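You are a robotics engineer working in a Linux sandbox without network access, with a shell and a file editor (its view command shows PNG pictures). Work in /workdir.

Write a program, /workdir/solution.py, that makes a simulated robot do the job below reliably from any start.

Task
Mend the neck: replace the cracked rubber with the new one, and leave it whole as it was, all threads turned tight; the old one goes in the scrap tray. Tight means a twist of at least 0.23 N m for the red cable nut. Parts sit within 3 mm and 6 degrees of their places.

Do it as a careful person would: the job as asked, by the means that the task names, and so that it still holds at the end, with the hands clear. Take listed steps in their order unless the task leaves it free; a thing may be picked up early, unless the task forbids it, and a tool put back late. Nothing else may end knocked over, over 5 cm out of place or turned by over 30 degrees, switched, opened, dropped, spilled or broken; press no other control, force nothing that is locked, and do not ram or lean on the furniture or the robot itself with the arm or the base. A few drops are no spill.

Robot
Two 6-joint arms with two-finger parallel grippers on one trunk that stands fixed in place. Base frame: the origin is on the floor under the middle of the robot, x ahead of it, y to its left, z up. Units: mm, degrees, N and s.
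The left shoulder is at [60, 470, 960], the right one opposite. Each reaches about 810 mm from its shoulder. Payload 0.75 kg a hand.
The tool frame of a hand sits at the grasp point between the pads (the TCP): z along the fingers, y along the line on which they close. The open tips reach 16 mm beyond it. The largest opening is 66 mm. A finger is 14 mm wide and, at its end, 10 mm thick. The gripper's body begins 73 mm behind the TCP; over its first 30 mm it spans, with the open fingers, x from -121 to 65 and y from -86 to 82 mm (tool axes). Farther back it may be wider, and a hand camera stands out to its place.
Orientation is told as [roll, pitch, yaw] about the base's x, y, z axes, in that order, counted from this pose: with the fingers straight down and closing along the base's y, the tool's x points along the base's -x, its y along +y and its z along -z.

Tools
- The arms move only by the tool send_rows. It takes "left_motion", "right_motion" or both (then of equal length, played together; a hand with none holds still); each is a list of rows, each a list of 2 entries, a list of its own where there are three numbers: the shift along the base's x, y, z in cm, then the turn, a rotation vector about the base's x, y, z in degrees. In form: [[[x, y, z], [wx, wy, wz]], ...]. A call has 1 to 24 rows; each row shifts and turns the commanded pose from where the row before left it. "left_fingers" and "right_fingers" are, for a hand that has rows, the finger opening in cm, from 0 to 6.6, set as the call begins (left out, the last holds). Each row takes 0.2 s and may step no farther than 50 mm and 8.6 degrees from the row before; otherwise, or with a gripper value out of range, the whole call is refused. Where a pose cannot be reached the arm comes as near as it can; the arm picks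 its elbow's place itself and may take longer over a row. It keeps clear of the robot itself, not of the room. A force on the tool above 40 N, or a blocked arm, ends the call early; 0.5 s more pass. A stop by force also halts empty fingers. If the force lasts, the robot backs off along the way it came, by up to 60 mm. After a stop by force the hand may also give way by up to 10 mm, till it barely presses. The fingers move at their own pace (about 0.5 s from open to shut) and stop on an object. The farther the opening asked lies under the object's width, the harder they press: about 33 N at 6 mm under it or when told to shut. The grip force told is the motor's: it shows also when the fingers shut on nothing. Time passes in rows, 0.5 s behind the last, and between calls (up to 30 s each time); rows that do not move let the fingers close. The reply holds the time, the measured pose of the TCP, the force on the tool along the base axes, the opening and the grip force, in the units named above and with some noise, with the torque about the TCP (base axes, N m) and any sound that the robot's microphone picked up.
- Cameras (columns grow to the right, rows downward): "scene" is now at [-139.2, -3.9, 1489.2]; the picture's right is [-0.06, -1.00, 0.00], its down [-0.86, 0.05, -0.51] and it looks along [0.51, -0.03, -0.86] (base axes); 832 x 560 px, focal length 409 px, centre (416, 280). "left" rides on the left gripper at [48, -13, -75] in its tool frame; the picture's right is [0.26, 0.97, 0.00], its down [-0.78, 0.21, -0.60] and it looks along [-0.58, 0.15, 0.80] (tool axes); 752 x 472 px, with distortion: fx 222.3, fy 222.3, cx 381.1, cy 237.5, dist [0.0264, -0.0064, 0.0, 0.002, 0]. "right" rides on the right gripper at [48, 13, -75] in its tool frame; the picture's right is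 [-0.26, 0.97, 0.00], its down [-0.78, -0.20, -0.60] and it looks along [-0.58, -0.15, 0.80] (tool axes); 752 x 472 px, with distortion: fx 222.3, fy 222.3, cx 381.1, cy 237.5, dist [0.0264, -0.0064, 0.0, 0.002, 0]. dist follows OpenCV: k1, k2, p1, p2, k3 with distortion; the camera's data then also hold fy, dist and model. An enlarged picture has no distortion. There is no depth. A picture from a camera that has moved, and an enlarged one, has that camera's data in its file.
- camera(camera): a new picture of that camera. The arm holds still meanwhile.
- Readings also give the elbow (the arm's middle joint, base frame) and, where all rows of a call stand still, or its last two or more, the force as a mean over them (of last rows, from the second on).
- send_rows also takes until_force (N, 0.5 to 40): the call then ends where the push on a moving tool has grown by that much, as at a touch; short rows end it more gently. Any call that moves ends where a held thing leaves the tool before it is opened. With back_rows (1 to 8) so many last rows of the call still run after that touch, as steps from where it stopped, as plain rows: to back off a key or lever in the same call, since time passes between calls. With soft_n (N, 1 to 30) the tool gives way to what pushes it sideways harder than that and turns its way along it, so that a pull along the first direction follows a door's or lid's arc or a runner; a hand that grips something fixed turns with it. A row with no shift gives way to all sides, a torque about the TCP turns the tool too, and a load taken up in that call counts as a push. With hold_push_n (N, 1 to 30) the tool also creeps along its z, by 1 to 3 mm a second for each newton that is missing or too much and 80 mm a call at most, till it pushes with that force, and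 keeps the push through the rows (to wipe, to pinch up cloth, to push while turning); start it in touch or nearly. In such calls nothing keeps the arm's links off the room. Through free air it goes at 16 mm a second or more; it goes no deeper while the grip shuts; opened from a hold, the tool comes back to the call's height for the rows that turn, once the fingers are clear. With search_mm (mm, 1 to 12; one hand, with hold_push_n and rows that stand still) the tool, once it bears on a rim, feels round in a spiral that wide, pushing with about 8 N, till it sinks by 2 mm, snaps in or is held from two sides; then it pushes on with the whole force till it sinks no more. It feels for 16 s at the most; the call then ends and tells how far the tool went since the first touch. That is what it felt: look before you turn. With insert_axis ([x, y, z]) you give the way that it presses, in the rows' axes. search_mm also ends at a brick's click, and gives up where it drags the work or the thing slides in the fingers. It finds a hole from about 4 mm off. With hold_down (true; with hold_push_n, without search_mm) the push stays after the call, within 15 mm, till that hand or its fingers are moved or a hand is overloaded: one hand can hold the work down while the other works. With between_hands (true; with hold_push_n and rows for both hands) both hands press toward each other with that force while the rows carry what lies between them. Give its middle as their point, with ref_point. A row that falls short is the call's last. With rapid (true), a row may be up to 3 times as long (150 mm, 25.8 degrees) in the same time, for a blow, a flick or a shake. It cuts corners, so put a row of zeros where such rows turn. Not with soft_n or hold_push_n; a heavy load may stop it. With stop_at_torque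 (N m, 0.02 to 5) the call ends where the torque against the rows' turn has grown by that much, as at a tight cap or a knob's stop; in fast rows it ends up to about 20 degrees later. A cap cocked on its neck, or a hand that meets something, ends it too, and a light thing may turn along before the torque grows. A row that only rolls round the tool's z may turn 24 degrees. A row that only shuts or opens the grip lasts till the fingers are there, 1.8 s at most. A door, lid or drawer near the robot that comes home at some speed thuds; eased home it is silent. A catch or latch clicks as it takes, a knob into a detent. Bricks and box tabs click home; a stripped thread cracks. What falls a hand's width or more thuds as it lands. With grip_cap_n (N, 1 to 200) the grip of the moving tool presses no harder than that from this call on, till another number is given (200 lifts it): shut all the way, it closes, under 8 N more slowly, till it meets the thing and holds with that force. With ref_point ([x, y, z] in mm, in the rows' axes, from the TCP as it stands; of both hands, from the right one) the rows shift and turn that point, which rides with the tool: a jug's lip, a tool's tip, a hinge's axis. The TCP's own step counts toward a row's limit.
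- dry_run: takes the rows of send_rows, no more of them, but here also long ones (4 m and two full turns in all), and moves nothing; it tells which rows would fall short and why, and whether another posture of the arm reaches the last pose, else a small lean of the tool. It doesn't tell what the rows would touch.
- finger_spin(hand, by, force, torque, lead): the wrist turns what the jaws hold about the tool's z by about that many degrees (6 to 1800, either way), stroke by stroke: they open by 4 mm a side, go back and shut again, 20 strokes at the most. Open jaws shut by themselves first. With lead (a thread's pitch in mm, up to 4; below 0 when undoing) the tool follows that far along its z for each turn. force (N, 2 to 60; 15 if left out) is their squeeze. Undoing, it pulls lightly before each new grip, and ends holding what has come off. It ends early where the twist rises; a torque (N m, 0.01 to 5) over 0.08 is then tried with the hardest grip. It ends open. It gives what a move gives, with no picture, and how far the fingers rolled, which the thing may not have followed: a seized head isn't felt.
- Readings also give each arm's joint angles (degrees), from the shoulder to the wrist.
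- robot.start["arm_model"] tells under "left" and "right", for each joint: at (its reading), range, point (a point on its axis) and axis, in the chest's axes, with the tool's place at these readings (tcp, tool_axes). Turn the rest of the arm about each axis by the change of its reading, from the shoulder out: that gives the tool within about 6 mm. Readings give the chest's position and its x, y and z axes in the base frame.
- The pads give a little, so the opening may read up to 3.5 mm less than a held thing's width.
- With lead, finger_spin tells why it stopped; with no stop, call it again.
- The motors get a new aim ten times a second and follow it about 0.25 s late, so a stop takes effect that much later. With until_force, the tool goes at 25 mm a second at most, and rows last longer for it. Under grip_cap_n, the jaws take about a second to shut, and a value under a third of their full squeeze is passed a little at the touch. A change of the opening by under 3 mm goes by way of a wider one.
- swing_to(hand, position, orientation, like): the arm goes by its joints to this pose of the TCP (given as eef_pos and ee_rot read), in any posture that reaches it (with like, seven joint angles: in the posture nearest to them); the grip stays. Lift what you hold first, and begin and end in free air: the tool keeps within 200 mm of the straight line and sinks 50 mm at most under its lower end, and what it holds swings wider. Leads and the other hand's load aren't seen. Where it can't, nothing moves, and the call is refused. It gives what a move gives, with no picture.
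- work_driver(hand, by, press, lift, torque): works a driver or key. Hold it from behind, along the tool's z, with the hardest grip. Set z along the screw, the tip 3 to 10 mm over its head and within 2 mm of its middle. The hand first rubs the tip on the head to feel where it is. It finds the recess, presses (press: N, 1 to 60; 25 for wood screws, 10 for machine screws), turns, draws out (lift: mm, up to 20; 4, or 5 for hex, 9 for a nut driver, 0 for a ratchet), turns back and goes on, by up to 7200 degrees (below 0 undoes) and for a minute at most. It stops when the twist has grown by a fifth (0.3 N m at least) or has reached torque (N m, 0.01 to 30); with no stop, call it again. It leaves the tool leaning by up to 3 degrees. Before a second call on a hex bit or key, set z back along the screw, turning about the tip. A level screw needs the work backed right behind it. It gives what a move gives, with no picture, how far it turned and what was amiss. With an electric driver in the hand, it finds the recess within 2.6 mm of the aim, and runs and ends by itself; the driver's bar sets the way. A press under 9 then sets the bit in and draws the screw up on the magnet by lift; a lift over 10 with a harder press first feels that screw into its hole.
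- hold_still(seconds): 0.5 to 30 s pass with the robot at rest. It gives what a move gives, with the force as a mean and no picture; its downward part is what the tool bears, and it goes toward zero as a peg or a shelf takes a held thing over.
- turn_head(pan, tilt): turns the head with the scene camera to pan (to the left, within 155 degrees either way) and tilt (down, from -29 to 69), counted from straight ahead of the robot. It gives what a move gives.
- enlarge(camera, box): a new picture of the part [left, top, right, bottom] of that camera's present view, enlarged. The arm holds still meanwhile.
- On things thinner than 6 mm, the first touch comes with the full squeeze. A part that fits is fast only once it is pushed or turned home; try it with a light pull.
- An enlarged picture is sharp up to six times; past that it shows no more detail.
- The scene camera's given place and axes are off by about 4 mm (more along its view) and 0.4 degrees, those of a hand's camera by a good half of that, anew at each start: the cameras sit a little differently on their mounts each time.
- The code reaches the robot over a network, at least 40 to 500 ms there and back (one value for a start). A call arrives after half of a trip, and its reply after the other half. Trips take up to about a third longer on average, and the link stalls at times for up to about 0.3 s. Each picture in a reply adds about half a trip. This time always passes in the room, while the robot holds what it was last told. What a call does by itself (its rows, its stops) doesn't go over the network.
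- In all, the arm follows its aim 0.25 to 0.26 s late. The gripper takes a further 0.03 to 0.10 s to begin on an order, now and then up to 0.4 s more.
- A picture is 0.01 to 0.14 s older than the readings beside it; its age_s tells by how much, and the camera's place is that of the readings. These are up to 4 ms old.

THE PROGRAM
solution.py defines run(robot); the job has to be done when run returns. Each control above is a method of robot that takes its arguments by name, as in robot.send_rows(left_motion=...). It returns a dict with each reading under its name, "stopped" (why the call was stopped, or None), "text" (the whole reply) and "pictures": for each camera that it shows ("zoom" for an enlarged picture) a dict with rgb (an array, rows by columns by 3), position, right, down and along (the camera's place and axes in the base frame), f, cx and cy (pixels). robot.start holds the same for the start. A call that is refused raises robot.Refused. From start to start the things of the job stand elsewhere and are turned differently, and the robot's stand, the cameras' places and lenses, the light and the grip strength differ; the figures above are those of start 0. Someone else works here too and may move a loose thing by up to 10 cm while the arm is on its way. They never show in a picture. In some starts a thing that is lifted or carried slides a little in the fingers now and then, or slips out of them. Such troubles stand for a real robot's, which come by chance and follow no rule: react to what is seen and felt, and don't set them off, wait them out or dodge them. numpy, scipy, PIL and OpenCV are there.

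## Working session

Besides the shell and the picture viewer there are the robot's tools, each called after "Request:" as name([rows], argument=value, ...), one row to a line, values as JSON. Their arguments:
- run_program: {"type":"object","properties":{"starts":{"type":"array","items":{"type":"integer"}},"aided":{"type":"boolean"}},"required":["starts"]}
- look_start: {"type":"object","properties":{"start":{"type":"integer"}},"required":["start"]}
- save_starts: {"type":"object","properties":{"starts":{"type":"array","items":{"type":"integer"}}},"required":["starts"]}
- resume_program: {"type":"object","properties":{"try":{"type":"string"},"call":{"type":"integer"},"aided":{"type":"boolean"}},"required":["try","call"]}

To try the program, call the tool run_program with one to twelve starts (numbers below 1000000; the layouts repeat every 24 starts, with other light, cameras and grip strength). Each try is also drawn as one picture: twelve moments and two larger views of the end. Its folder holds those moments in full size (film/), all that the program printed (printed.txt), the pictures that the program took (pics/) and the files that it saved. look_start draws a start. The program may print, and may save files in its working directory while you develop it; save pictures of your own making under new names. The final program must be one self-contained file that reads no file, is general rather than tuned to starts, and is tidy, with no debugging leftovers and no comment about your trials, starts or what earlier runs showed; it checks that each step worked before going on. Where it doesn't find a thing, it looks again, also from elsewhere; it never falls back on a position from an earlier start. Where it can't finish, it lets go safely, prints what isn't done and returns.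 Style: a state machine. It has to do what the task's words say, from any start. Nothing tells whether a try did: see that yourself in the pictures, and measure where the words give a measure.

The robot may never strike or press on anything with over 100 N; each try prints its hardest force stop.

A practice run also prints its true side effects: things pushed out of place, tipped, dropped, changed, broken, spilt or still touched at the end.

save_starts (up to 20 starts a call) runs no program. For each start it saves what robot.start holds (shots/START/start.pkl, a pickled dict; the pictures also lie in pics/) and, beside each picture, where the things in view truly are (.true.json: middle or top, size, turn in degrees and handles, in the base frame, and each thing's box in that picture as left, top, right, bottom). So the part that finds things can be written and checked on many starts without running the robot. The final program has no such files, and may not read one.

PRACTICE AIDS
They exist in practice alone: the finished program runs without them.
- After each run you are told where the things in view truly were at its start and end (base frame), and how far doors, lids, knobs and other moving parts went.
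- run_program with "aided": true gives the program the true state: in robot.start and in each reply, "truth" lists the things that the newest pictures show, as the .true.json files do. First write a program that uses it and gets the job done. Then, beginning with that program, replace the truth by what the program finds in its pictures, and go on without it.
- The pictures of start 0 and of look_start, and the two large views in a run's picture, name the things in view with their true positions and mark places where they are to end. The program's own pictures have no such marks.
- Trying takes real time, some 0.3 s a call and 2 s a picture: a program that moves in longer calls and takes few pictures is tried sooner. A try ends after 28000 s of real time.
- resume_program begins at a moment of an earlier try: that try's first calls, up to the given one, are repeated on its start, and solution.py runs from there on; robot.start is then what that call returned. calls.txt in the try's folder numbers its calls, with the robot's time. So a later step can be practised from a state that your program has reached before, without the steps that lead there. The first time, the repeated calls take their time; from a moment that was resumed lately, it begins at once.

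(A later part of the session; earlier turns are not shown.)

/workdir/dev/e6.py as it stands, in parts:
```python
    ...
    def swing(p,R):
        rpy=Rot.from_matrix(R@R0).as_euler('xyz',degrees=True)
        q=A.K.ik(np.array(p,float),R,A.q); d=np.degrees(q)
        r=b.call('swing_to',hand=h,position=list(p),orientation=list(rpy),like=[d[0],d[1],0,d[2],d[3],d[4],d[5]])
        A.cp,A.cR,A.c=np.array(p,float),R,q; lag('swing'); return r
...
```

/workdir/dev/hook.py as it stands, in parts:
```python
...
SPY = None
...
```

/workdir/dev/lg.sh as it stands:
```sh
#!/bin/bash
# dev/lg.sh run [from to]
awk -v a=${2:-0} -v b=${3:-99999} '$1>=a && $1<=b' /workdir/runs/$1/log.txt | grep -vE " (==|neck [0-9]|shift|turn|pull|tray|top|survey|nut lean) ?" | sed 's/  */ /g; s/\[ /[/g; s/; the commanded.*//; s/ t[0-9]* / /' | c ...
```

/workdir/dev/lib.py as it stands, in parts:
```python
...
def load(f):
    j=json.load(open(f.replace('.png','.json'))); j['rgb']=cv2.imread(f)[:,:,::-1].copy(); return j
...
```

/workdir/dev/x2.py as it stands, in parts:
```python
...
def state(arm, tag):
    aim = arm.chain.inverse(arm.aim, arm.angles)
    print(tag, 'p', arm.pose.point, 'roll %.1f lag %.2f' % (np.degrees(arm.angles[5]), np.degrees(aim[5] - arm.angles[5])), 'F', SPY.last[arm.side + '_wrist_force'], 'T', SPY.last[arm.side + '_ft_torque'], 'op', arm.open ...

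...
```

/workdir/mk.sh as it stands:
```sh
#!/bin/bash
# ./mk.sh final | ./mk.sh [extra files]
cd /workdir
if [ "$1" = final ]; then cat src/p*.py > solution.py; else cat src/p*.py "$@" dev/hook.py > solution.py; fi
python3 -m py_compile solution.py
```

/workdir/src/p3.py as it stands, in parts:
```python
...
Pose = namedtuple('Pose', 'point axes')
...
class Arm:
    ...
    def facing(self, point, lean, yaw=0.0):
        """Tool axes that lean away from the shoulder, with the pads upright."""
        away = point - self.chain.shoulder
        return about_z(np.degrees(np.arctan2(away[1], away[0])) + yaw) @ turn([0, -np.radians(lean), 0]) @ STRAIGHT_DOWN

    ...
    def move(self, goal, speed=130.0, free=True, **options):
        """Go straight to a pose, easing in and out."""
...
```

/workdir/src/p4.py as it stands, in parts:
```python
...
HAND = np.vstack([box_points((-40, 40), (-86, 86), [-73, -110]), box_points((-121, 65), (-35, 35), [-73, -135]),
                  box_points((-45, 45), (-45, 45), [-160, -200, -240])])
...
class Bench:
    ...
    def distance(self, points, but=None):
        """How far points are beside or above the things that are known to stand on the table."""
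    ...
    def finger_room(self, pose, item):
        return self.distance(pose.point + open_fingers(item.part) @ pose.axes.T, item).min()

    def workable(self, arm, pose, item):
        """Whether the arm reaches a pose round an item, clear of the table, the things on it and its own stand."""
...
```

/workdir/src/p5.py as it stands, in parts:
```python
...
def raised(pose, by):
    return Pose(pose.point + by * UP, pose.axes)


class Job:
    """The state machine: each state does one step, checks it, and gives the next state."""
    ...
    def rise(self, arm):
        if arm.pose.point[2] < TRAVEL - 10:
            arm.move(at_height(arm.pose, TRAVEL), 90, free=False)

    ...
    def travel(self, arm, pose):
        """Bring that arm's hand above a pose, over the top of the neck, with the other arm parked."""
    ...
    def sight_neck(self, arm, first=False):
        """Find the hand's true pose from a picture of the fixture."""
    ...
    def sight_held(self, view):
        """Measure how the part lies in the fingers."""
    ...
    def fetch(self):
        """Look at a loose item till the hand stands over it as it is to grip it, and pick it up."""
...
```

```bash
cd /workdir && dev/lg.sh 018_start8 70 | grep -vE "^[0-9]+ (spot|held|fit)" | head -70; echo; dev/lg.sh 018_start6 70 | grep -vE "^[0-9]+ (spot|held|fit|fetch)" | head -40; dev/lg.sh 018_start20 70 | head -3
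```

```text
84 GREMLIN cable nut [11. 27. 939.]
86 Setback in lay_down: the held thing left the tool
93 fetch cable nut [387.3 281.3 751.8] [0. 0. 57.] left (12, 0) 0.0
98 TRUTH (array([393., 281., 748.]), 180)
98 loose [394.4 284.6 745.5] [-0.3 -0.3 -57. ] [2.8, 3.38]
98 fetch cable nut [394.4 284.6 745.5] [-0. -0. -57.] left (-28, 30) 377.6
104 TRUTH (array([393., 281., 748.]), 180)
104 loose [395.7 283.7 747.8] [4. -2.7 56.8] [3.48, 3.46]
114 pick bushing [3.7 -0. 12.5] 12.14 20.4
116 GREMLIN bushing [8. 92. 938.]
118 Setback in lay_down: the held thing left the tool
125 fetch bushing [436.8 222.8 747. ] [0. 0. 57.] left (34, -60) 59.2
130 TRUTH (array([438., 220., 747.]), 0)
130 loose [440.8 226. 748.1] [0.5 -0.7 57. ] [3.27]
138 pick head plate [3.7 -0. 12.1] 11.69 55.8
140 GREMLIN head plate [-70. 54. 938.]
142 Setback in lay_down: the held thing left the tool
149 fetch head plate [360.3 191.3 746. ] [0. 0. 57.] left (22, -45) 70.47
154 TRUTH (array([356., 187., 753.]), 15)
154 loose [357.1 193.8 755.1] [-13.1 -0.6 55.5] [2.85]
154 fetch head plate [357.1 193.8 755.1] [-13.1 -0.6 55.5] left (28, 45) 8.57
161 TRUTH (array([356., 187., 753.]), 15)
161 loose [355.2 191.2 752.6] [-13.7 0.9 55.3] [2.68]
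161 fetch head plate [355.2 191.2 752.6] [-13.7 0.9 55.3] left (22, 45) 19.58
167 TRUTH (array([356., 187., 753.]), 15)
167 loose [355.6 190.5 753. ] [-13.8 1.4 55.3] [2.73]
170 pick head plate [3.7 0. 12.1] 8.08 56.1
173 lay head plate [315.3 35.3 746. ] left 8.08 0.0 1.0 0.98
186 pick rubber [6.2 -0. 12.8] 12.45 46.6
188 GREMLIN rubber [12. 27. 933.]
190 Setback in lay_down: the held thing left the tool
202 fetch rubber [479.7 212.9 748. ] [0. 0. 57.] left (22, -30) 42.37
207 TRUTH (array([475., 205., 764.]), 90)
207 loose [475.3 210.1 765.7] [23.9 51.7 1.3] [2.96]
207 fetch rubber [475.3 210.1 765.7] [23.9 51.7 1.3] left (-28, 90) 167.12
214 TRUTH (array([435., 123., 780.]), 0)
214 loose [492.3 136.6 779.3] [56.9 3.1 2.4] [2.16]
214 Setback in fetch: the rubber is out of reach
228 fetch rubber [481.3 207.3 748. ] [0. 0. 57.] left (22, -30) 72.33
233 TRUTH (array([435., 123., 780.]), 0)
233 loose [459.1 161.2 774.1] [17.4 40.1 -36.7] [1.41]
233 fetch rubber [475.3 138.3 760. ] [0. 0. 57.] left (-28, 75) 204.85
240 TRUTH (array([475., 205., 764.]), 90)
240 loose [479.7 209.7 762.7] [-25.4 -51. -0.3] [2.24]
240 fetch rubber [484.3 219.3 748. ] [0. 0. 57.] left (22, -30) 44.01
247 TRUTH (array([475., 205., 764.]), 90)
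247 loose [476.4 209.4 764.8] [24.2 51.6 0.8] [3.08]
247 fetch rubber [476.4 209.4 764.8] [24.2 51.6 0.8] left (-28, 90) 171.99
254 TRUTH (array([475., 205., 764.]), 90)
254 loose [480.3 210.8 765.9] [24.3 51.4 4.6] [3.14]
258 pick rubber [2.9 0. 10.5] 57.21 46.9
264 lay rubber [345.3 245.3 748. ] left 57.21 -80.58 0.0 0.0
268 fetch rubber [348.1 247.3 748. ] [0. 0. 57.] left (12, 15) 1.8
274 TRUTH (array([343., 245., 748.]), 180)
274 loose [344.2 247.4 747.8] [-0.3 -0.1 57. ] [3.35]
283 pick neck disc [2.9 -0. 13.7] 11.68 55.5
286 lay neck disc [315.3 175.3 744.5] left 11.68 0.0 1.0 1.0
287 GREMLIN neck disc [-121. 52. 929.]
289 Setback in lay_down: the held thing left the tool
298 fetch neck disc [313.8 177.8 744.5] [0. 0. 57.] left (12, 0) 0.0
303 TRUTH (array([314., 175., 744.]), 0)
303 loose [314.7 179.6 745.1] [1. 0.5 57. ] [2.84]
303 test over

112 GREMLIN cable nut [1. 3. 937.]
114 Setback in lay_down: the held thing left the tool
142 lay cable nut [486. 226. 751.8] left 0.14 0.0 1.0 1.0
151 TRUTH (array([484., 221., 748.]), 0)
151 loose [488.1 224.6 750. ] [0.8 0.6 57. ] [3.26, 2.6]
160 pick bushing [4.7 -0. 11.1] 12.15 20.4
163 lay bushing [436. 216. 747.] left 12.15 -0.0 1.0 1.0
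164 GREMLIN bushing [-50. 138. 940.]
166 Setback in lay_down: the held thing left the tool
180 TRUTH (array([432., 211., 747.]), 0)
180 loose [435.7 215.7 745.9] [-1.1 0.8 57. ] [3.44]
189 pick head plate [4. -0. 11.6] 11.9 55.6
191 GREMLIN head plate [-40. 39. 936.]
193 Setback in lay_down: the held thing left the tool
205 TRUTH (array([349., 171., 746.]), 0)
205 loose [351.1 175.5 747.3] [1. -0.8 57. ] [2.96]
213 pick rubber [4.5 -0. 10.8] 12.33 46.3
216 GREMLIN rubber [-119. 15. 939.]
218 Setback in lay_down: the held thing left the tool
230 TRUTH (array([364., 90., 748.]), 0)
230 loose [365.7 93.7 749.3] [0.2 -1. 57. ] [3.38]
238 pick neck disc [3.8 -0. 13.8] 11.99 55.3
241 GREMLIN neck disc [-113. -49. 933.]
243 Setback in lay_down: the held thing left the tool
257 TRUTH (array([371., 25., 744.]), 0)
257 loose [372.4 29.3 743.2] [-0.6 -0.8 57. ] [2.99]
257 test over
89 GREMLIN cable nut [-13. -31. 937.]
91 Setback in lay_down: the held thing left the tool
98 spot cable nut [207.3 -763.7 740. ] 0.0
```

```bash
cd /workdir && for r in 11 8 6; do for f in runs/018_start$r/tumble_*.pkl; do cp $f tumble/g18s${r}_$(basename $f | sed 's/tumble_//'); done; done; python3 - <<'EOF'
import pickle,numpy as np
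L=pickle.load(open('/workdir/runs/018_start11/log.pkl','rb'))
for i in range(135,158):
    e=L[i]; T=e.get('truth'); T=T['things'] if isinstance(T,dict) else T
    t=[t for t in T if 'bushing' in t['name']]
    print(i,e['call'][0],e['right_eef_pos'],e['right_wrist_force'],t and {k:v for k,v in t[0].items() if k in('centre','tilt','yaw')})
print(t and t[0])
EOF
```

```text
135 send_rows [424.5, -196.4, 764.3] [0.4, 0.6, 2.2] {'centre': [423.0, -203.0, 752.0], 'yaw': 113.0, 'tilt': 97}
136 send_rows [424.3, -196.2, 940.4] [4.5, 3.9, 0.1] {'centre': [421.0, -203.0, 928.0], 'yaw': 113.0, 'tilt': 97}
137 send_rows [427.4, -179.9, 944.0] [-3.0, -1.2, 0.2] {'centre': [415.0, -171.0, 917.0], 'yaw': 129.0, 'tilt': 169}
138 send_rows [427.4, -179.9, 944.1] [1.4, 0.6, -0.1] {'centre': [415.0, -171.0, 917.0], 'yaw': 129.0, 'tilt': 169}Traceback (most recent call last):
  File "<stdin>", line 6, in <module>
KeyError: 'right_eef_pos'
```

```bash
cd /workdir && python3 - <<'EOF'
import pickle,numpy as np
L=pickle.load(open('/workdir/runs/018_start11/log.pkl','rb'))
for i in range(139,158):
    e=L[i]; T=e.get('truth'); T=T['things'] if isinstance(T,dict) else T
    t=[t for t in T if 'bushing' in t['name']]
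    print(i,e['call'][0],e.get('right_eef_pos'),e.get('right_wrist_force'),t and [v for k,v in t[0].items() if k in('centre','tilt','yaw')])
print(t and t[0])
EOF
cat > dev/x_post.py <<'EOF'

def run(robot):
    import random
    global note
    rnd = random.Random(int(abs(robot.start['left_eef_pos'][0]) * 10))
    note = lambda *a: None
    job = Job(robot); state = job.survey
    while state != job.undo_nut: state = state()
    b = job.bench; item = job.item = b.new; job.scrapped = True; job.due = lambda i: True
    job.fetch(); arm = job.arm; o = job.fixture.origin
    job.travel(arm, Pose(o, arm.facing(o, 12))); job.sight_held(job.sight_neck(arm))
    print('MARK', len(SPY.log) - 1, arm.side, arm.shift.tolist(), arm.swing.tolist(), job.hold.point.tolist(), job.hold.axes.tolist(), o.tolist())
    n = 0
    while n < 55:
        p = o + [rnd.uniform(-170, 170), rnd.uniform(-230, 230), rnd.choice([800, 800, 800, 945])]
        lean, yaw = rnd.choice([-28, -28, 0, 12, 12, 28, 40, 50, 50]), rnd.choice([0, rnd.uniform(-90, 90), rnd.uniform(-165, 165)])
        pose = Pose(p, arm.facing(p, lean, yaw))
        low = raised(pose, -35)
        if not b.workable(arm, low, item) or b.finger_room(low, item) < 25 or b.distance(low.point + HAND @ low.axes.T).min() < 30: continue
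        try:
            job.travel(arm, pose); arm.move(pose, 130); n += 1
            print('POSE', len(SPY.log) - 1, lean, round(yaw))
        except Setback as e:
            print('Setback', e)
            if 'left the tool' in str(e): break
    job.rise(arm)
EOF
./mk.sh dev/x_post.py
```

```text
139 enlarge None None [[415.0, -171.0, 917.0], 129.0, 169]
140 send_rows [428.2, -178.7, 774.1] [0.4, -1.2, 8.2] [[411.0, -171.0, 748.0], 130.0, 173]
141 send_rows [433.2, -175.8, 771.9] [-3.3, -2.4, 22.3] [[416.0, -167.0, 747.0], 129.0, 179]
142 send_rows [431.5, -175.9, 935.7] [-0.4, -0.1, -1.0] [[419.0, -166.0, 909.0], 127.0, 178]
143 send_rows [296.8, -158.9, 938.7] [-0.3, 0.4, -1.4] [[282.0, -153.0, 913.0], 142.0, 177]
144 enlarge None None [[282.0, -153.0, 913.0], 142.0, 177]
145 send_rows [300.3, -158.3, 771.1] [-1.1, -0.3, 1.4] [[282.0, -155.0, 747.0], 144.0, 178]
146 send_rows [303.1, -154.9, 769.8] [-4.7, -5.8, 25.4] [[284.0, -151.0, 747.0], 144.0, 179]
147 send_rows [303.0, -155.5, 942.7] [-1.9, -0.6, -1.8] [[288.0, -149.0, 918.0], 142.0, 179]
148 send_rows [378.2, -189.5, 943.1] [-2.0, 0.0, -0.5] [[365.0, -182.0, 918.0], 131.0, 176]
149 enlarge None None [[365.0, -182.0, 918.0], 131.0, 176]
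150 send_rows [379.5, -192.3, 770.8] [-2.2, -0.7, 1.3] [[362.0, -186.0, 748.0], 132.0, 177]
151 send_rows [384.5, -186.6, 770.0] [-3.7, -1.7, 20.8] [[367.0, -180.0, 747.0], 132.0, 179]
152 send_rows [384.2, -186.4, 942.4] [-0.5, -0.4, 0.3] [[371.0, -178.0, 917.0], 131.0, 179]
153 send_rows [458.2, -191.8, 941.9] [-2.7, -2.7, -0.6] [[458.0, -172.0, 934.0], 22.0, 178]
154 send_rows [480.1, -193.7, 940.8] [-0.4, -1.9, -1.5] [[486.0, -180.0, 936.0], -12.0, 178]
155 enlarge None None [[486.0, -180.0, 936.0], -12.0, 178]
156 send_rows [479.2, -192.2, 770.0] [-1.1, -1.0, 0.5] [[482.0, -174.0, 760.0], -10.0, 177]
157 send_rows [481.4, -190.0, 757.9] [0.4, -0.3, 1.2] [[484.0, -171.0, 748.0], -11.0, 177]
{'name': 'cable bushing', 'centre': [484.0, -171.0, 748.0], 'size': [22.0, 22.0, 14.0], 'yaw': -11.0, 'tilt': 177, 'foot_top_z': [740.0, 756.0]}
```

Request:
run_program(starts=[1,16,3,11], aided=true)

```text
start 1: the program ran to its end; ended at 168 s after 66 calls; force stops 0; side effects: none; picture: runs/019_start1/film.png
truly, at the start (base frame, mm): rubber middle [435.0, 73.0, 780.0], turned -90.0 degrees; neck disc middle [435.0, 73.0, 792.0], turned -90.0 degrees; rubber middle [435.0, 73.0, 805.0], turned -90.0 degrees; neck disc middle [435.0, 73.0, 817.0], turned -90.0 degrees; rubber middle [307.0, 39.0, 748.0], turned 131.0 degrees; neck disc middle [435.0, 73.0, 842.0], turned -90.0 degrees; rubber middle [435.0, 73.0, 855.0], turned -90.0 degrees; blue head plate middle [435.0, 73.0, 869.0], turned -90.0 degrees; cable bushing middle [435.0, 73.0, 882.0], turned -90.0 degrees; red cable nut middle [435.0, 73.0, 897.0], turned -90.0 degrees; cracked rubber middle [435.0, 73.0, 830.0], turned -90.0 degrees; neck scrap top [475.0, -72.0, 744.0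], turned -90.0 degrees; load cell middle [469.0, 373.0, 758.0], turned -90.0 degrees; brown mailer right inner wall middle [329.0, 390.0, 741.0], turned to -0.0 degrees (shut 90.0, open 0.0); scrap tray middle [475.0, -72.0, 752.0], turned -90.0 degrees; brown mailer right wall top middle [329.0, 417.0, 741.0], turned to -0.0 degrees (shut 90.0, open 0.0)
truly, at the end (base frame, mm): rubber middle [435.0, 73.0, 780.0], turned -90.0 degrees; neck disc middle [435.0, 73.0, 792.0], turned -90.0 degrees; rubber middle [435.0, 73.0, 805.0], turned -90.0 degrees; neck disc middle [435.0, 73.0, 817.0], turned -90.0 degrees; rubber middle [295.0, 300.0, 748.0], turned 102.0 degrees; neck disc middle [435.0, 73.0, 842.0], turned -90.0 degrees; rubber middle [435.0, 73.0, 855.0], turned -90.0 degrees; blue head plate middle [435.0, 73.0, 869.0], turned -90.0 degrees; cable bushing middle [435.0, 73.0, 882.0], turned -90.0 degrees; red cable nut middle [435.0, 73.0, 897.0], turned -90.0 degrees; cracked rubber middle [435.0, 73.0, 830.0], turned -90.0 degrees; neck scrap top [475.0, -72.0, 744.0], turned -90.0 degrees; load cell middle [469.0, 373.0, 758.0], turned -90.0 degrees; brown mailer right inner wall middle [329.0, 390.0, 741.0], turned to -0.0 degrees (shut 90.0, open 0.0); brown mailer right wall top middle [329.0, 417.0, 741.0], turned to -0.0 degrees (shut 90.0, open 0.0); brown mailer right outer wall middle [329.0, 445.0, 741.0], turned to -0.0 degrees (shut 90.0, open 0.0)
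truly, parts that move: brown mailer right inner wall turns from 90 (shut) to 0 (open) degrees: -0 at the start, -0 to -0 on the way, -0 at the end; brown mailer right wall top turns from 90 (shut) to 0 (open) degrees: -0 at the start, -0 to -0 on the way, -0 at the end; brown mailer right front ear turns from 90 (shut) to 0 (open) degrees: -0 at the start, -0 to -0 on the way, -0 at the end; brown mailer right outer wall turns from 90 (shut) to 0 (open) degrees: -0 at the start, -0 to -0 on the way, -0 at the end; brown mailer right lid wing turns from 90 (shut) to 0 (open) degrees: 0 at the start, 0 to 0 on the way, 0 at the end; brown mailer right back ear turns from 90 (shut) to 0 (open) degrees: 0 at the start, 0 to 0 on the way, 0 at the end
58 t145 POSE 58 12 125
64 t164 Setback stopped in row 9 (left hand): the held thing left the tool; the commanded pose is now the measured one

start 16: the program ran to its end; ended at 619 s after 200 calls; force stops 0; side effects: neck rubber3 is still touched; picture: runs/019_start16/film.png
truly, at the start (base frame, mm): rubber middle [385.0, -27.0, 780.0], turned -90.0 degrees; neck disc middle [385.0, -27.0, 792.0], turned -90.0 degrees; rubber middle [385.0, -27.0, 805.0], turned -90.0 degrees; neck disc middle [385.0, -27.0, 817.0], turned -90.0 degrees; rubber middle [372.0, 121.0, 748.0], turned 137.0 degrees; neck disc middle [385.0, -27.0, 842.0], turned -90.0 degrees; rubber middle [385.0, -27.0, 855.0], turned -90.0 degrees; blue head plate middle [385.0, -27.0, 869.0], turned -90.0 degrees; cable bushing middle [385.0, -27.0, 882.0], turned -90.0 degrees; red cable nut middle [385.0, -27.0, 897.0], turned -90.0 degrees; cracked rubber middle [385.0, -27.0, 830.0], turned -90.0 degrees; neck scrap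 top [425.0, -172.0, 744.0], turned -90.0 degrees; brown mailer right inner wall middle [279.0, 290.0, 741.0], turned to -0.0 degrees (shut 90.0, open 0.0); scrap tray middle [425.0, -172.0, 752.0], turned -90.0 degrees; load cell middle [419.0, 273.0, 758.0], turned -90.0 degrees; brown mailer right wall top middle [279.0, 317.0, 741.0], turned to -0.0 degrees (shut 90.0, open 0.0)
truly, at the end (base frame, mm): rubber middle [385.0, -27.0, 780.0], turned -90.0 degrees; neck disc middle [385.0, -27.0, 792.0], turned -90.0 degrees; rubber middle [385.0, -27.0, 805.0], turned -90.0 degrees; neck disc middle [385.0, -27.0, 817.0], turned -90.0 degrees; rubber middle [210.0, 38.0, 935.0], turned 117.0 degrees; neck disc middle [385.0, -27.0, 842.0], turned -90.0 degrees; blue head plate middle [385.0, -27.0, 869.0], turned -90.0 degrees; cable bushing middle [385.0, -27.0, 882.0], turned -90.0 degrees; red cable nut middle [385.0, -27.0, 897.0], turned -90.0 degrees; neck scrap top [425.0, -172.0, 744.0], turned -90.0 degrees; brown mailer right inner wall middle [279.0, 290.0, 741.0], turned to -0.0 degrees (shut 90.0, open 0.0); scrap tray middle [425.0, -172.0, 752.0], turned -90.0 degrees; brown mailer right wall top middle [279.0, 317.0, 741.0], turned to -0.0 degrees (shut 90.0, open 0.0); load cell middle [419.0, 273.0, 758.0], turned -90.0 degrees; brown mailer right outer wall middle [279.0, 345.0, 741.0], turned to -0.0 degrees (shut 90.0, open 0.0); brown mailer right front ear middle [212.0, 355.0, 741.0], turned to -0.0 degrees (shut 90.0, open 0.0)
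truly, parts that move: brown mailer right inner wall turns from 90 (shut) to 0 (open) degrees: -0 at the start, -0 to -0 on the way, -0 at the end; brown mailer right wall top turns from 90 (shut) to 0 (open) degrees: -0 at the start, -0 to -0 on the way, -0 at the end; brown mailer right front ear turns from 90 (shut) to 0 (open) degrees: -0 at the start, -0 to -0 on the way, -0 at the end; brown mailer front wall turns from 90 (shut) to 0 (open) degrees: 0 at the start, 0 to 0 on the way, 0 at the end; brown mailer right outer wall turns from 90 (shut) to 0 (open) degrees: -0 at the start, -0 to -0 on the way, -0 at the end; brown mailer right back ear turns from 90 (shut) to 0 (open) degrees: 0 at the start, 0 to 0 on the way, 0 at the end; brown mailer right lid wing turns from 90 (shut) to 0 (open) degrees: 0 at the start, 0 to 0 on the way, 0 at the end
197 t609 POSE 197 12 -138
200 t619 POSE 200 -28 0

start 3: the program ran to its end; ended at 602 s after 196 calls; force stops 0; side effects: neck rubber3 is still touched; picture: runs/019_start3/film.png
truly, at the start (base frame, mm): rubber middle [485.0, 73.0, 780.0], turned -90.0 degrees; neck disc middle [485.0, 73.0, 792.0], turned -90.0 degrees; rubber middle [485.0, 73.0, 805.0], turned -90.0 degrees; neck disc middle [485.0, 73.0, 817.0], turned -90.0 degrees; rubber middle [368.0, 256.0, 748.0], turned 126.0 degrees; neck disc middle [485.0, 73.0, 842.0], turned -90.0 degrees; rubber middle [485.0, 73.0, 855.0], turned -90.0 degrees; blue head plate middle [485.0, 73.0, 869.0], turned -90.0 degrees; cable bushing middle [485.0, 73.0, 882.0], turned -90.0 degrees; red cable nut middle [485.0, 73.0, 897.0], turned -90.0 degrees; cracked rubber middle [485.0, 73.0, 830.0], turned -90.0 degrees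; neck scrap top [525.0, -72.0, 744.0], turned -90.0 degrees; brown mailer right inner wall middle [379.0, 390.0, 741.0], turned to -0.0 degrees (shut 90.0, open 0.0); brown mailer right wall top middle [379.0, 417.0, 741.0], turned to -0.0 degrees (shut 90.0, open 0.0); load cell middle [519.0, 373.0, 758.0], turned -90.0 degrees; brown mailer right outer wall middle [379.0, 445.0, 741.0], turned to -0.0 degrees (shut 90.0, open 0.0)
truly, at the end (base frame, mm): rubber middle [485.0, 73.0, 780.0], turned -90.0 degrees; neck disc middle [485.0, 73.0, 792.0], turned -90.0 degrees; rubber middle [485.0, 73.0, 805.0], turned -90.0 degrees; neck disc middle [485.0, 73.0, 817.0], turned -90.0 degrees; rubber middle [493.0, 285.0, 932.0], turned -178.0 degrees; neck disc middle [485.0, 73.0, 842.0], turned -90.0 degrees; rubber middle [485.0, 73.0, 855.0], turned -90.0 degrees; blue head plate middle [485.0, 73.0, 869.0], turned -90.0 degrees; cable bushing middle [485.0, 73.0, 882.0], turned -90.0 degrees; red cable nut middle [485.0, 73.0, 897.0], turned -90.0 degrees; cracked rubber middle [485.0, 73.0, 830.0], turned -90.0 degrees; neck scrap top [525.0, -72.0, 744.0], turned -90.0 degrees; load cell middle [519.0, 373.0, 758.0], turned -90.0 degrees; brown mailer right inner wall middle [379.0, 390.0, 741.0], turned to -0.0 degrees (shut 90.0, open 0.0); brown mailer right back ear middle [446.0, 454.0, 741.0], turned to 0.0 degrees (shut 90.0, open 0.0); brown mailer right wall top middle [379.0, 417.0, 741.0], turned to -0.0 degrees (shut 90.0, open 0.0)
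truly, parts that move: brown mailer right inner wall turns from 90 (shut) to 0 (open) degrees: -0 at the start, -0 to -0 on the way, -0 at the end; brown mailer right wall top turns from 90 (shut) to 0 (open) degrees: -0 at the start, -0 to -0 on the way, -0 at the end; brown mailer right outer wall turns from 90 (shut) to 0 (open) degrees: -0 at the start, -0 to -0 on the way, -0 at the end; brown mailer right front ear turns from 90 (shut) to 0 (open) degrees: -0 at the start, -0 to -0 on the way, -0 at the end; brown mailer right back ear turns from 90 (shut) to 0 (open) degrees: 0 at the start, 0 to 0 on the way, 0 at the end; brown mailer right lid wing turns from 90 (shut) to 0 (open) degrees: 0 at the start, 0 to 0 on the way, 0 at the end
192 t588 POSE 192 -28 -55
195 t599 POSE 195 0 45

start 11: the program ran to its end; ended at 472 s after 174 calls; force stops 0; side effects: neck rubber3 is still touched; picture: runs/019_start11/film.png
truly, at the start (base frame, mm): rubber middle [385.0, -27.0, 780.0], turned -90.0 degrees; neck disc middle [385.0, -27.0, 792.0], turned -90.0 degrees; rubber middle [385.0, -27.0, 805.0], turned -90.0 degrees; neck disc middle [385.0, -27.0, 817.0], turned -90.0 degrees; rubber middle [497.0, 41.0, 748.0], turned -30.0 degrees; neck disc middle [385.0, -27.0, 842.0], turned -90.0 degrees; rubber middle [385.0, -27.0, 855.0], turned -90.0 degrees; blue head plate middle [385.0, -27.0, 869.0], turned -90.0 degrees; cable bushing middle [385.0, -27.0, 882.0], turned -90.0 degrees; red cable nut middle [385.0, -27.0, 897.0], turned -90.0 degrees; cracked rubber middle [385.0, -27.0, 830.0], turned -90.0 degrees; neck scrap top [348.0, 118.0, 744.0], turned -70.0 degrees; scrap tray middle [348.0, 118.0, 752.0], turned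 -70.0 degrees; load cell middle [419.0, 273.0, 758.0], turned -90.0 degrees; brown mailer right inner wall middle [279.0, 290.0, 741.0], turned to -0.0 degrees (shut 90.0, open 0.0); brown mailer right wall top middle [279.0, 317.0, 741.0], turned to -0.0 degrees (shut 90.0, open 0.0)
truly, at the end (base frame, mm): rubber middle [385.0, -27.0, 780.0], turned -90.0 degrees; neck disc middle [385.0, -27.0, 792.0], turned -90.0 degrees; rubber middle [385.0, -27.0, 805.0], turned -90.0 degrees; neck disc middle [385.0, -27.0, 817.0], turned -90.0 degrees; rubber middle [331.0, 146.0, 919.0], turned 108.0 degrees; neck disc middle [385.0, -27.0, 842.0], turned -90.0 degrees; rubber middle [385.0, -27.0, 855.0], turned -90.0 degrees; blue head plate middle [385.0, -27.0, 869.0], turned -90.0 degrees; cable bushing middle [385.0, -27.0, 882.0], turned -90.0 degrees; red cable nut middle [385.0, -27.0, 897.0], turned -90.0 degrees; cracked rubber middle [385.0, -27.0, 830.0], turned -90.0 degrees; neck scrap top [348.0, 118.0, 744.0], turned -70.0 degrees; scrap tray middle [348.0, 118.0, 752.0], turned -70.0 degrees; load cell middle [419.0, 273.0, 758.0], turned -90.0 degrees; brown mailer right inner wall middle [279.0, 290.0, 741.0], turned to -0.0 degrees (shut 90.0, open 0.0); brown mailer right wall top middle [279.0, 317.0, 741.0], turned to -0.0 degrees (shut 90.0, open 0.0)
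truly, parts that move: brown mailer right inner wall turns from 90 (shut) to 0 (open) degrees: -0 at the start, -0 to -0 on the way, -0 at the end; brown mailer right wall top turns from 90 (shut) to 0 (open) degrees: -0 at the start, -0 to -0 on the way, -0 at the end; brown mailer right front ear turns from 90 (shut) to 0 (open) degrees: -0 at the start, -0 to -0 on the way, -0 at the end; brown mailer right outer wall turns from 90 (shut) to 0 (open) degrees: -0 at the start, -0 to -0 on the way, -0 at the end; brown mailer front wall turns from 90 (shut) to 0 (open) degrees: 0 at the start, 0 to 0 on the way, 0 at the end; brown mailer right lid wing turns from 90 (shut) to 0 (open) degrees: 0 at the start, 0 to 0 on the way, 0 at the end; brown mailer right back ear turns from 90 (shut) to 0 (open) degrees: 0 at the start, 0 to 0 on the way, 0 at the end
171 t464 POSE 171 50 54
174 t472 POSE 174 50 126
```

```bash
cd /workdir && ls && wc -l src/*.py && cat mk.sh && cat src/p1.py
```

```text
__pycache__
dev
flat
held
m.png
m2.png
m_scene.png
mk.sh
moves.pkl
neck
pics
runs
shots
solution.py
src
start0
tumble
  132 src/p1.py
  438 src/p2.py
  292 src/p3.py
  254 src/p4.py
  633 src/p5.py
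 1749 total
#!/bin/bash
# ./mk.sh final | ./mk.sh [extra files]
cd /workdir
if [ "$1" = final ]; then cat src/p*.py > solution.py; else cat src/p*.py "$@" dev/hook.py > solution.py; fi
python3 -m py_compile solution.py
"""Replace the cracked rubber of the dummy neck and tighten the cable nut again."""
import contextlib
import copy
import functools
import itertools
from collections import Counter, namedtuple

import cv2
import numpy as np
from scipy.spatial.transform import Rotation

# ---------------------------------------------------------------- the things (mm)

UP = np.array([0.0, 0.0, 1.0])
TABLE = 740.0
PLATE_TOP = 752.0
FIRST_SEAT = 772.0
ROD_TIP = 902.0
ROD_RADIUS = 4.0
PITCH = 1.25
BORE = 4.45

Part = namedtuple('Part', 'name colour radius height chamfer mouth')
RUBBER = Part('rubber', 'black', 24.0, 16.0, 0.75, 6.0)
CRACKED = Part('cracked rubber', 'brown', 24.0, 16.0, 0.75, 6.0)
DISC = Part('neck disc', 'metal', 28.5, 9.0, 0.2, 6.0)
HEAD = Part('head plate', 'blue', 28.5, 12.0, 0.4, 6.0)
BUSHING = Part('bushing', 'white', 11.0, 14.0, 0.4, 6.0)
NUT = Part('cable nut', 'red', 14.9, 17.0, 0.7, 4.9)
NUT_COLLAR, COLLAR_RADIUS, COLLAR_MOUTH = 6.5, 8.6, 5.4
WHOLE_NECK = [RUBBER, DISC, RUBBER, DISC, RUBBER, DISC, RUBBER, HEAD, BUSHING, NUT]

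TRAY_HALF = np.array([50.0, 60.0])
TRAY_FLOOR, TRAY_TOP = 744.0, 765.0

# Usual colour of each surface, then how much its brightness and its hue vary.
COLOURS = dict(mat=((113, 138, 122), 0.25, 0.045), plate=((68, 68, 76), 0.14, 0.045),
               metal=((150, 150, 150), 0.3, 0.045), white=((185, 183, 180), 0.2, 0.045),
               black=((32, 32, 33), 0.16, 0.045), blue=((40, 75, 150), 0.3, 0.12),
               red=((150, 45, 40), 0.3, 0.12), brown=((100, 76, 46), 0.25, 0.1),
               yellow=((158, 135, 40), 0.3, 0.12))

Solid = namedtuple('Solid', 'base axis radius height colour')


def unit(v):
    return v / np.linalg.norm(v, axis=-1, keepdims=True)


def turn(vector):
    return Rotation.from_rotvec(vector).as_matrix()


def turn_vector(matrix):
    return Rotation.from_matrix(matrix).as_rotvec()


def about_z(degrees):
    return turn(UP * np.radians(degrees))


def collar(part):
    return NUT_COLLAR if part is NUT else 0.0


def middle_height(part):
    """How far the middle of a part's widest piece lies above its underside."""
    return (part.height + collar(part)) / 2


def depth_below(part, rise):
    """How far a part reaches down from that middle, where its axis has this upward component."""
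    level = np.sqrt(np.maximum(1 - rise ** 2, 0))
    rim = part.radius * level + (part.height - middle_height(part)) * np.abs(rise)
    return np.maximum(rim, COLLAR_RADIUS * level + middle_height(part) * rise)


def solids_of(part, middle, axis=UP):
    """The cylinders that make up a part."""
    base, low = middle - middle_height(part) * axis, part.chamfer + collar(part)
    solids = [Solid(base + low * axis, axis, part.radius, part.height - part.chamfer - low, part.colour)]
    if part is NUT:
        solids.append(Solid(base, axis, COLLAR_RADIUS, NUT_COLLAR, part.colour))
    return solids


def seat(level):
    """Height at which the part of that level rests, counted from the bottom of the neck."""
    return FIRST_SEAT + sum(part.height for part in WHOLE_NECK[:level])


class Fixture:
    """The base plate with its rod, and the parts that are on the rod."""

    def __init__(self, xy, yaw, parts):
        self.origin = np.array([xy[0], xy[1], 0.0])
        self.axes = about_z(yaw)
        self.parts = list(parts)

    def at(self, height):
        return self.origin + height * UP

    def place(self, level):
        """Where the part of that level has its middle."""
        return self.at(seat(level) + middle_height(WHOLE_NECK[level]))

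    def solids(self):
        solids = [Solid(self.at(759.0), UP, 34.1, 0.8, 'metal'), Solid(self.at(760.0), UP, 29.0, 12.0, 'metal')]
        for level, part in enumerate(self.parts):
            solids += solids_of(part, self.place(level))
        top = seat(len(self.parts))
        if top < ROD_TIP - 10:
            solids.append(Solid(self.at(top), UP, ROD_RADIUS, ROD_TIP - 4 - top, 'metal'))
        return solids

    def plate_edges(self, eye):
        """Outline of the base plate and of its label."""
        groups = []
        for quarter in range(4):
            out, along = (self.axes @ about_z(90 * quarter)).T[:2]
            near = (eye - self.origin) @ out > 60
            middle = self.at(TABLE) + 59.4 * out if near else self.at(750.1) + 60.2 * out
            groups.append((*segment(middle - 55 * along, middle + 55 * along, out, 30), 'plate'))
        corners = np.array([[-54.7, -32.2, 0], [-43.6, -32.2, 0], [-43.6, 32.2, 0], [-54.7, 32.2, 0]])
        corners = self.at(PLATE_TOP) + corners @ self.axes.T
        for a, b, count in zip(corners, np.roll(corners, -1, 0), (5, 20, 5, 20)):
            groups.append((*segment(a, b, np.cross(unit(b - a), UP), count), 'white'))
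        return groups

    def on_plate(self, points):
        return np.abs((points - self.origin) @ self.axes)[:, :2].max(1) < 60
```

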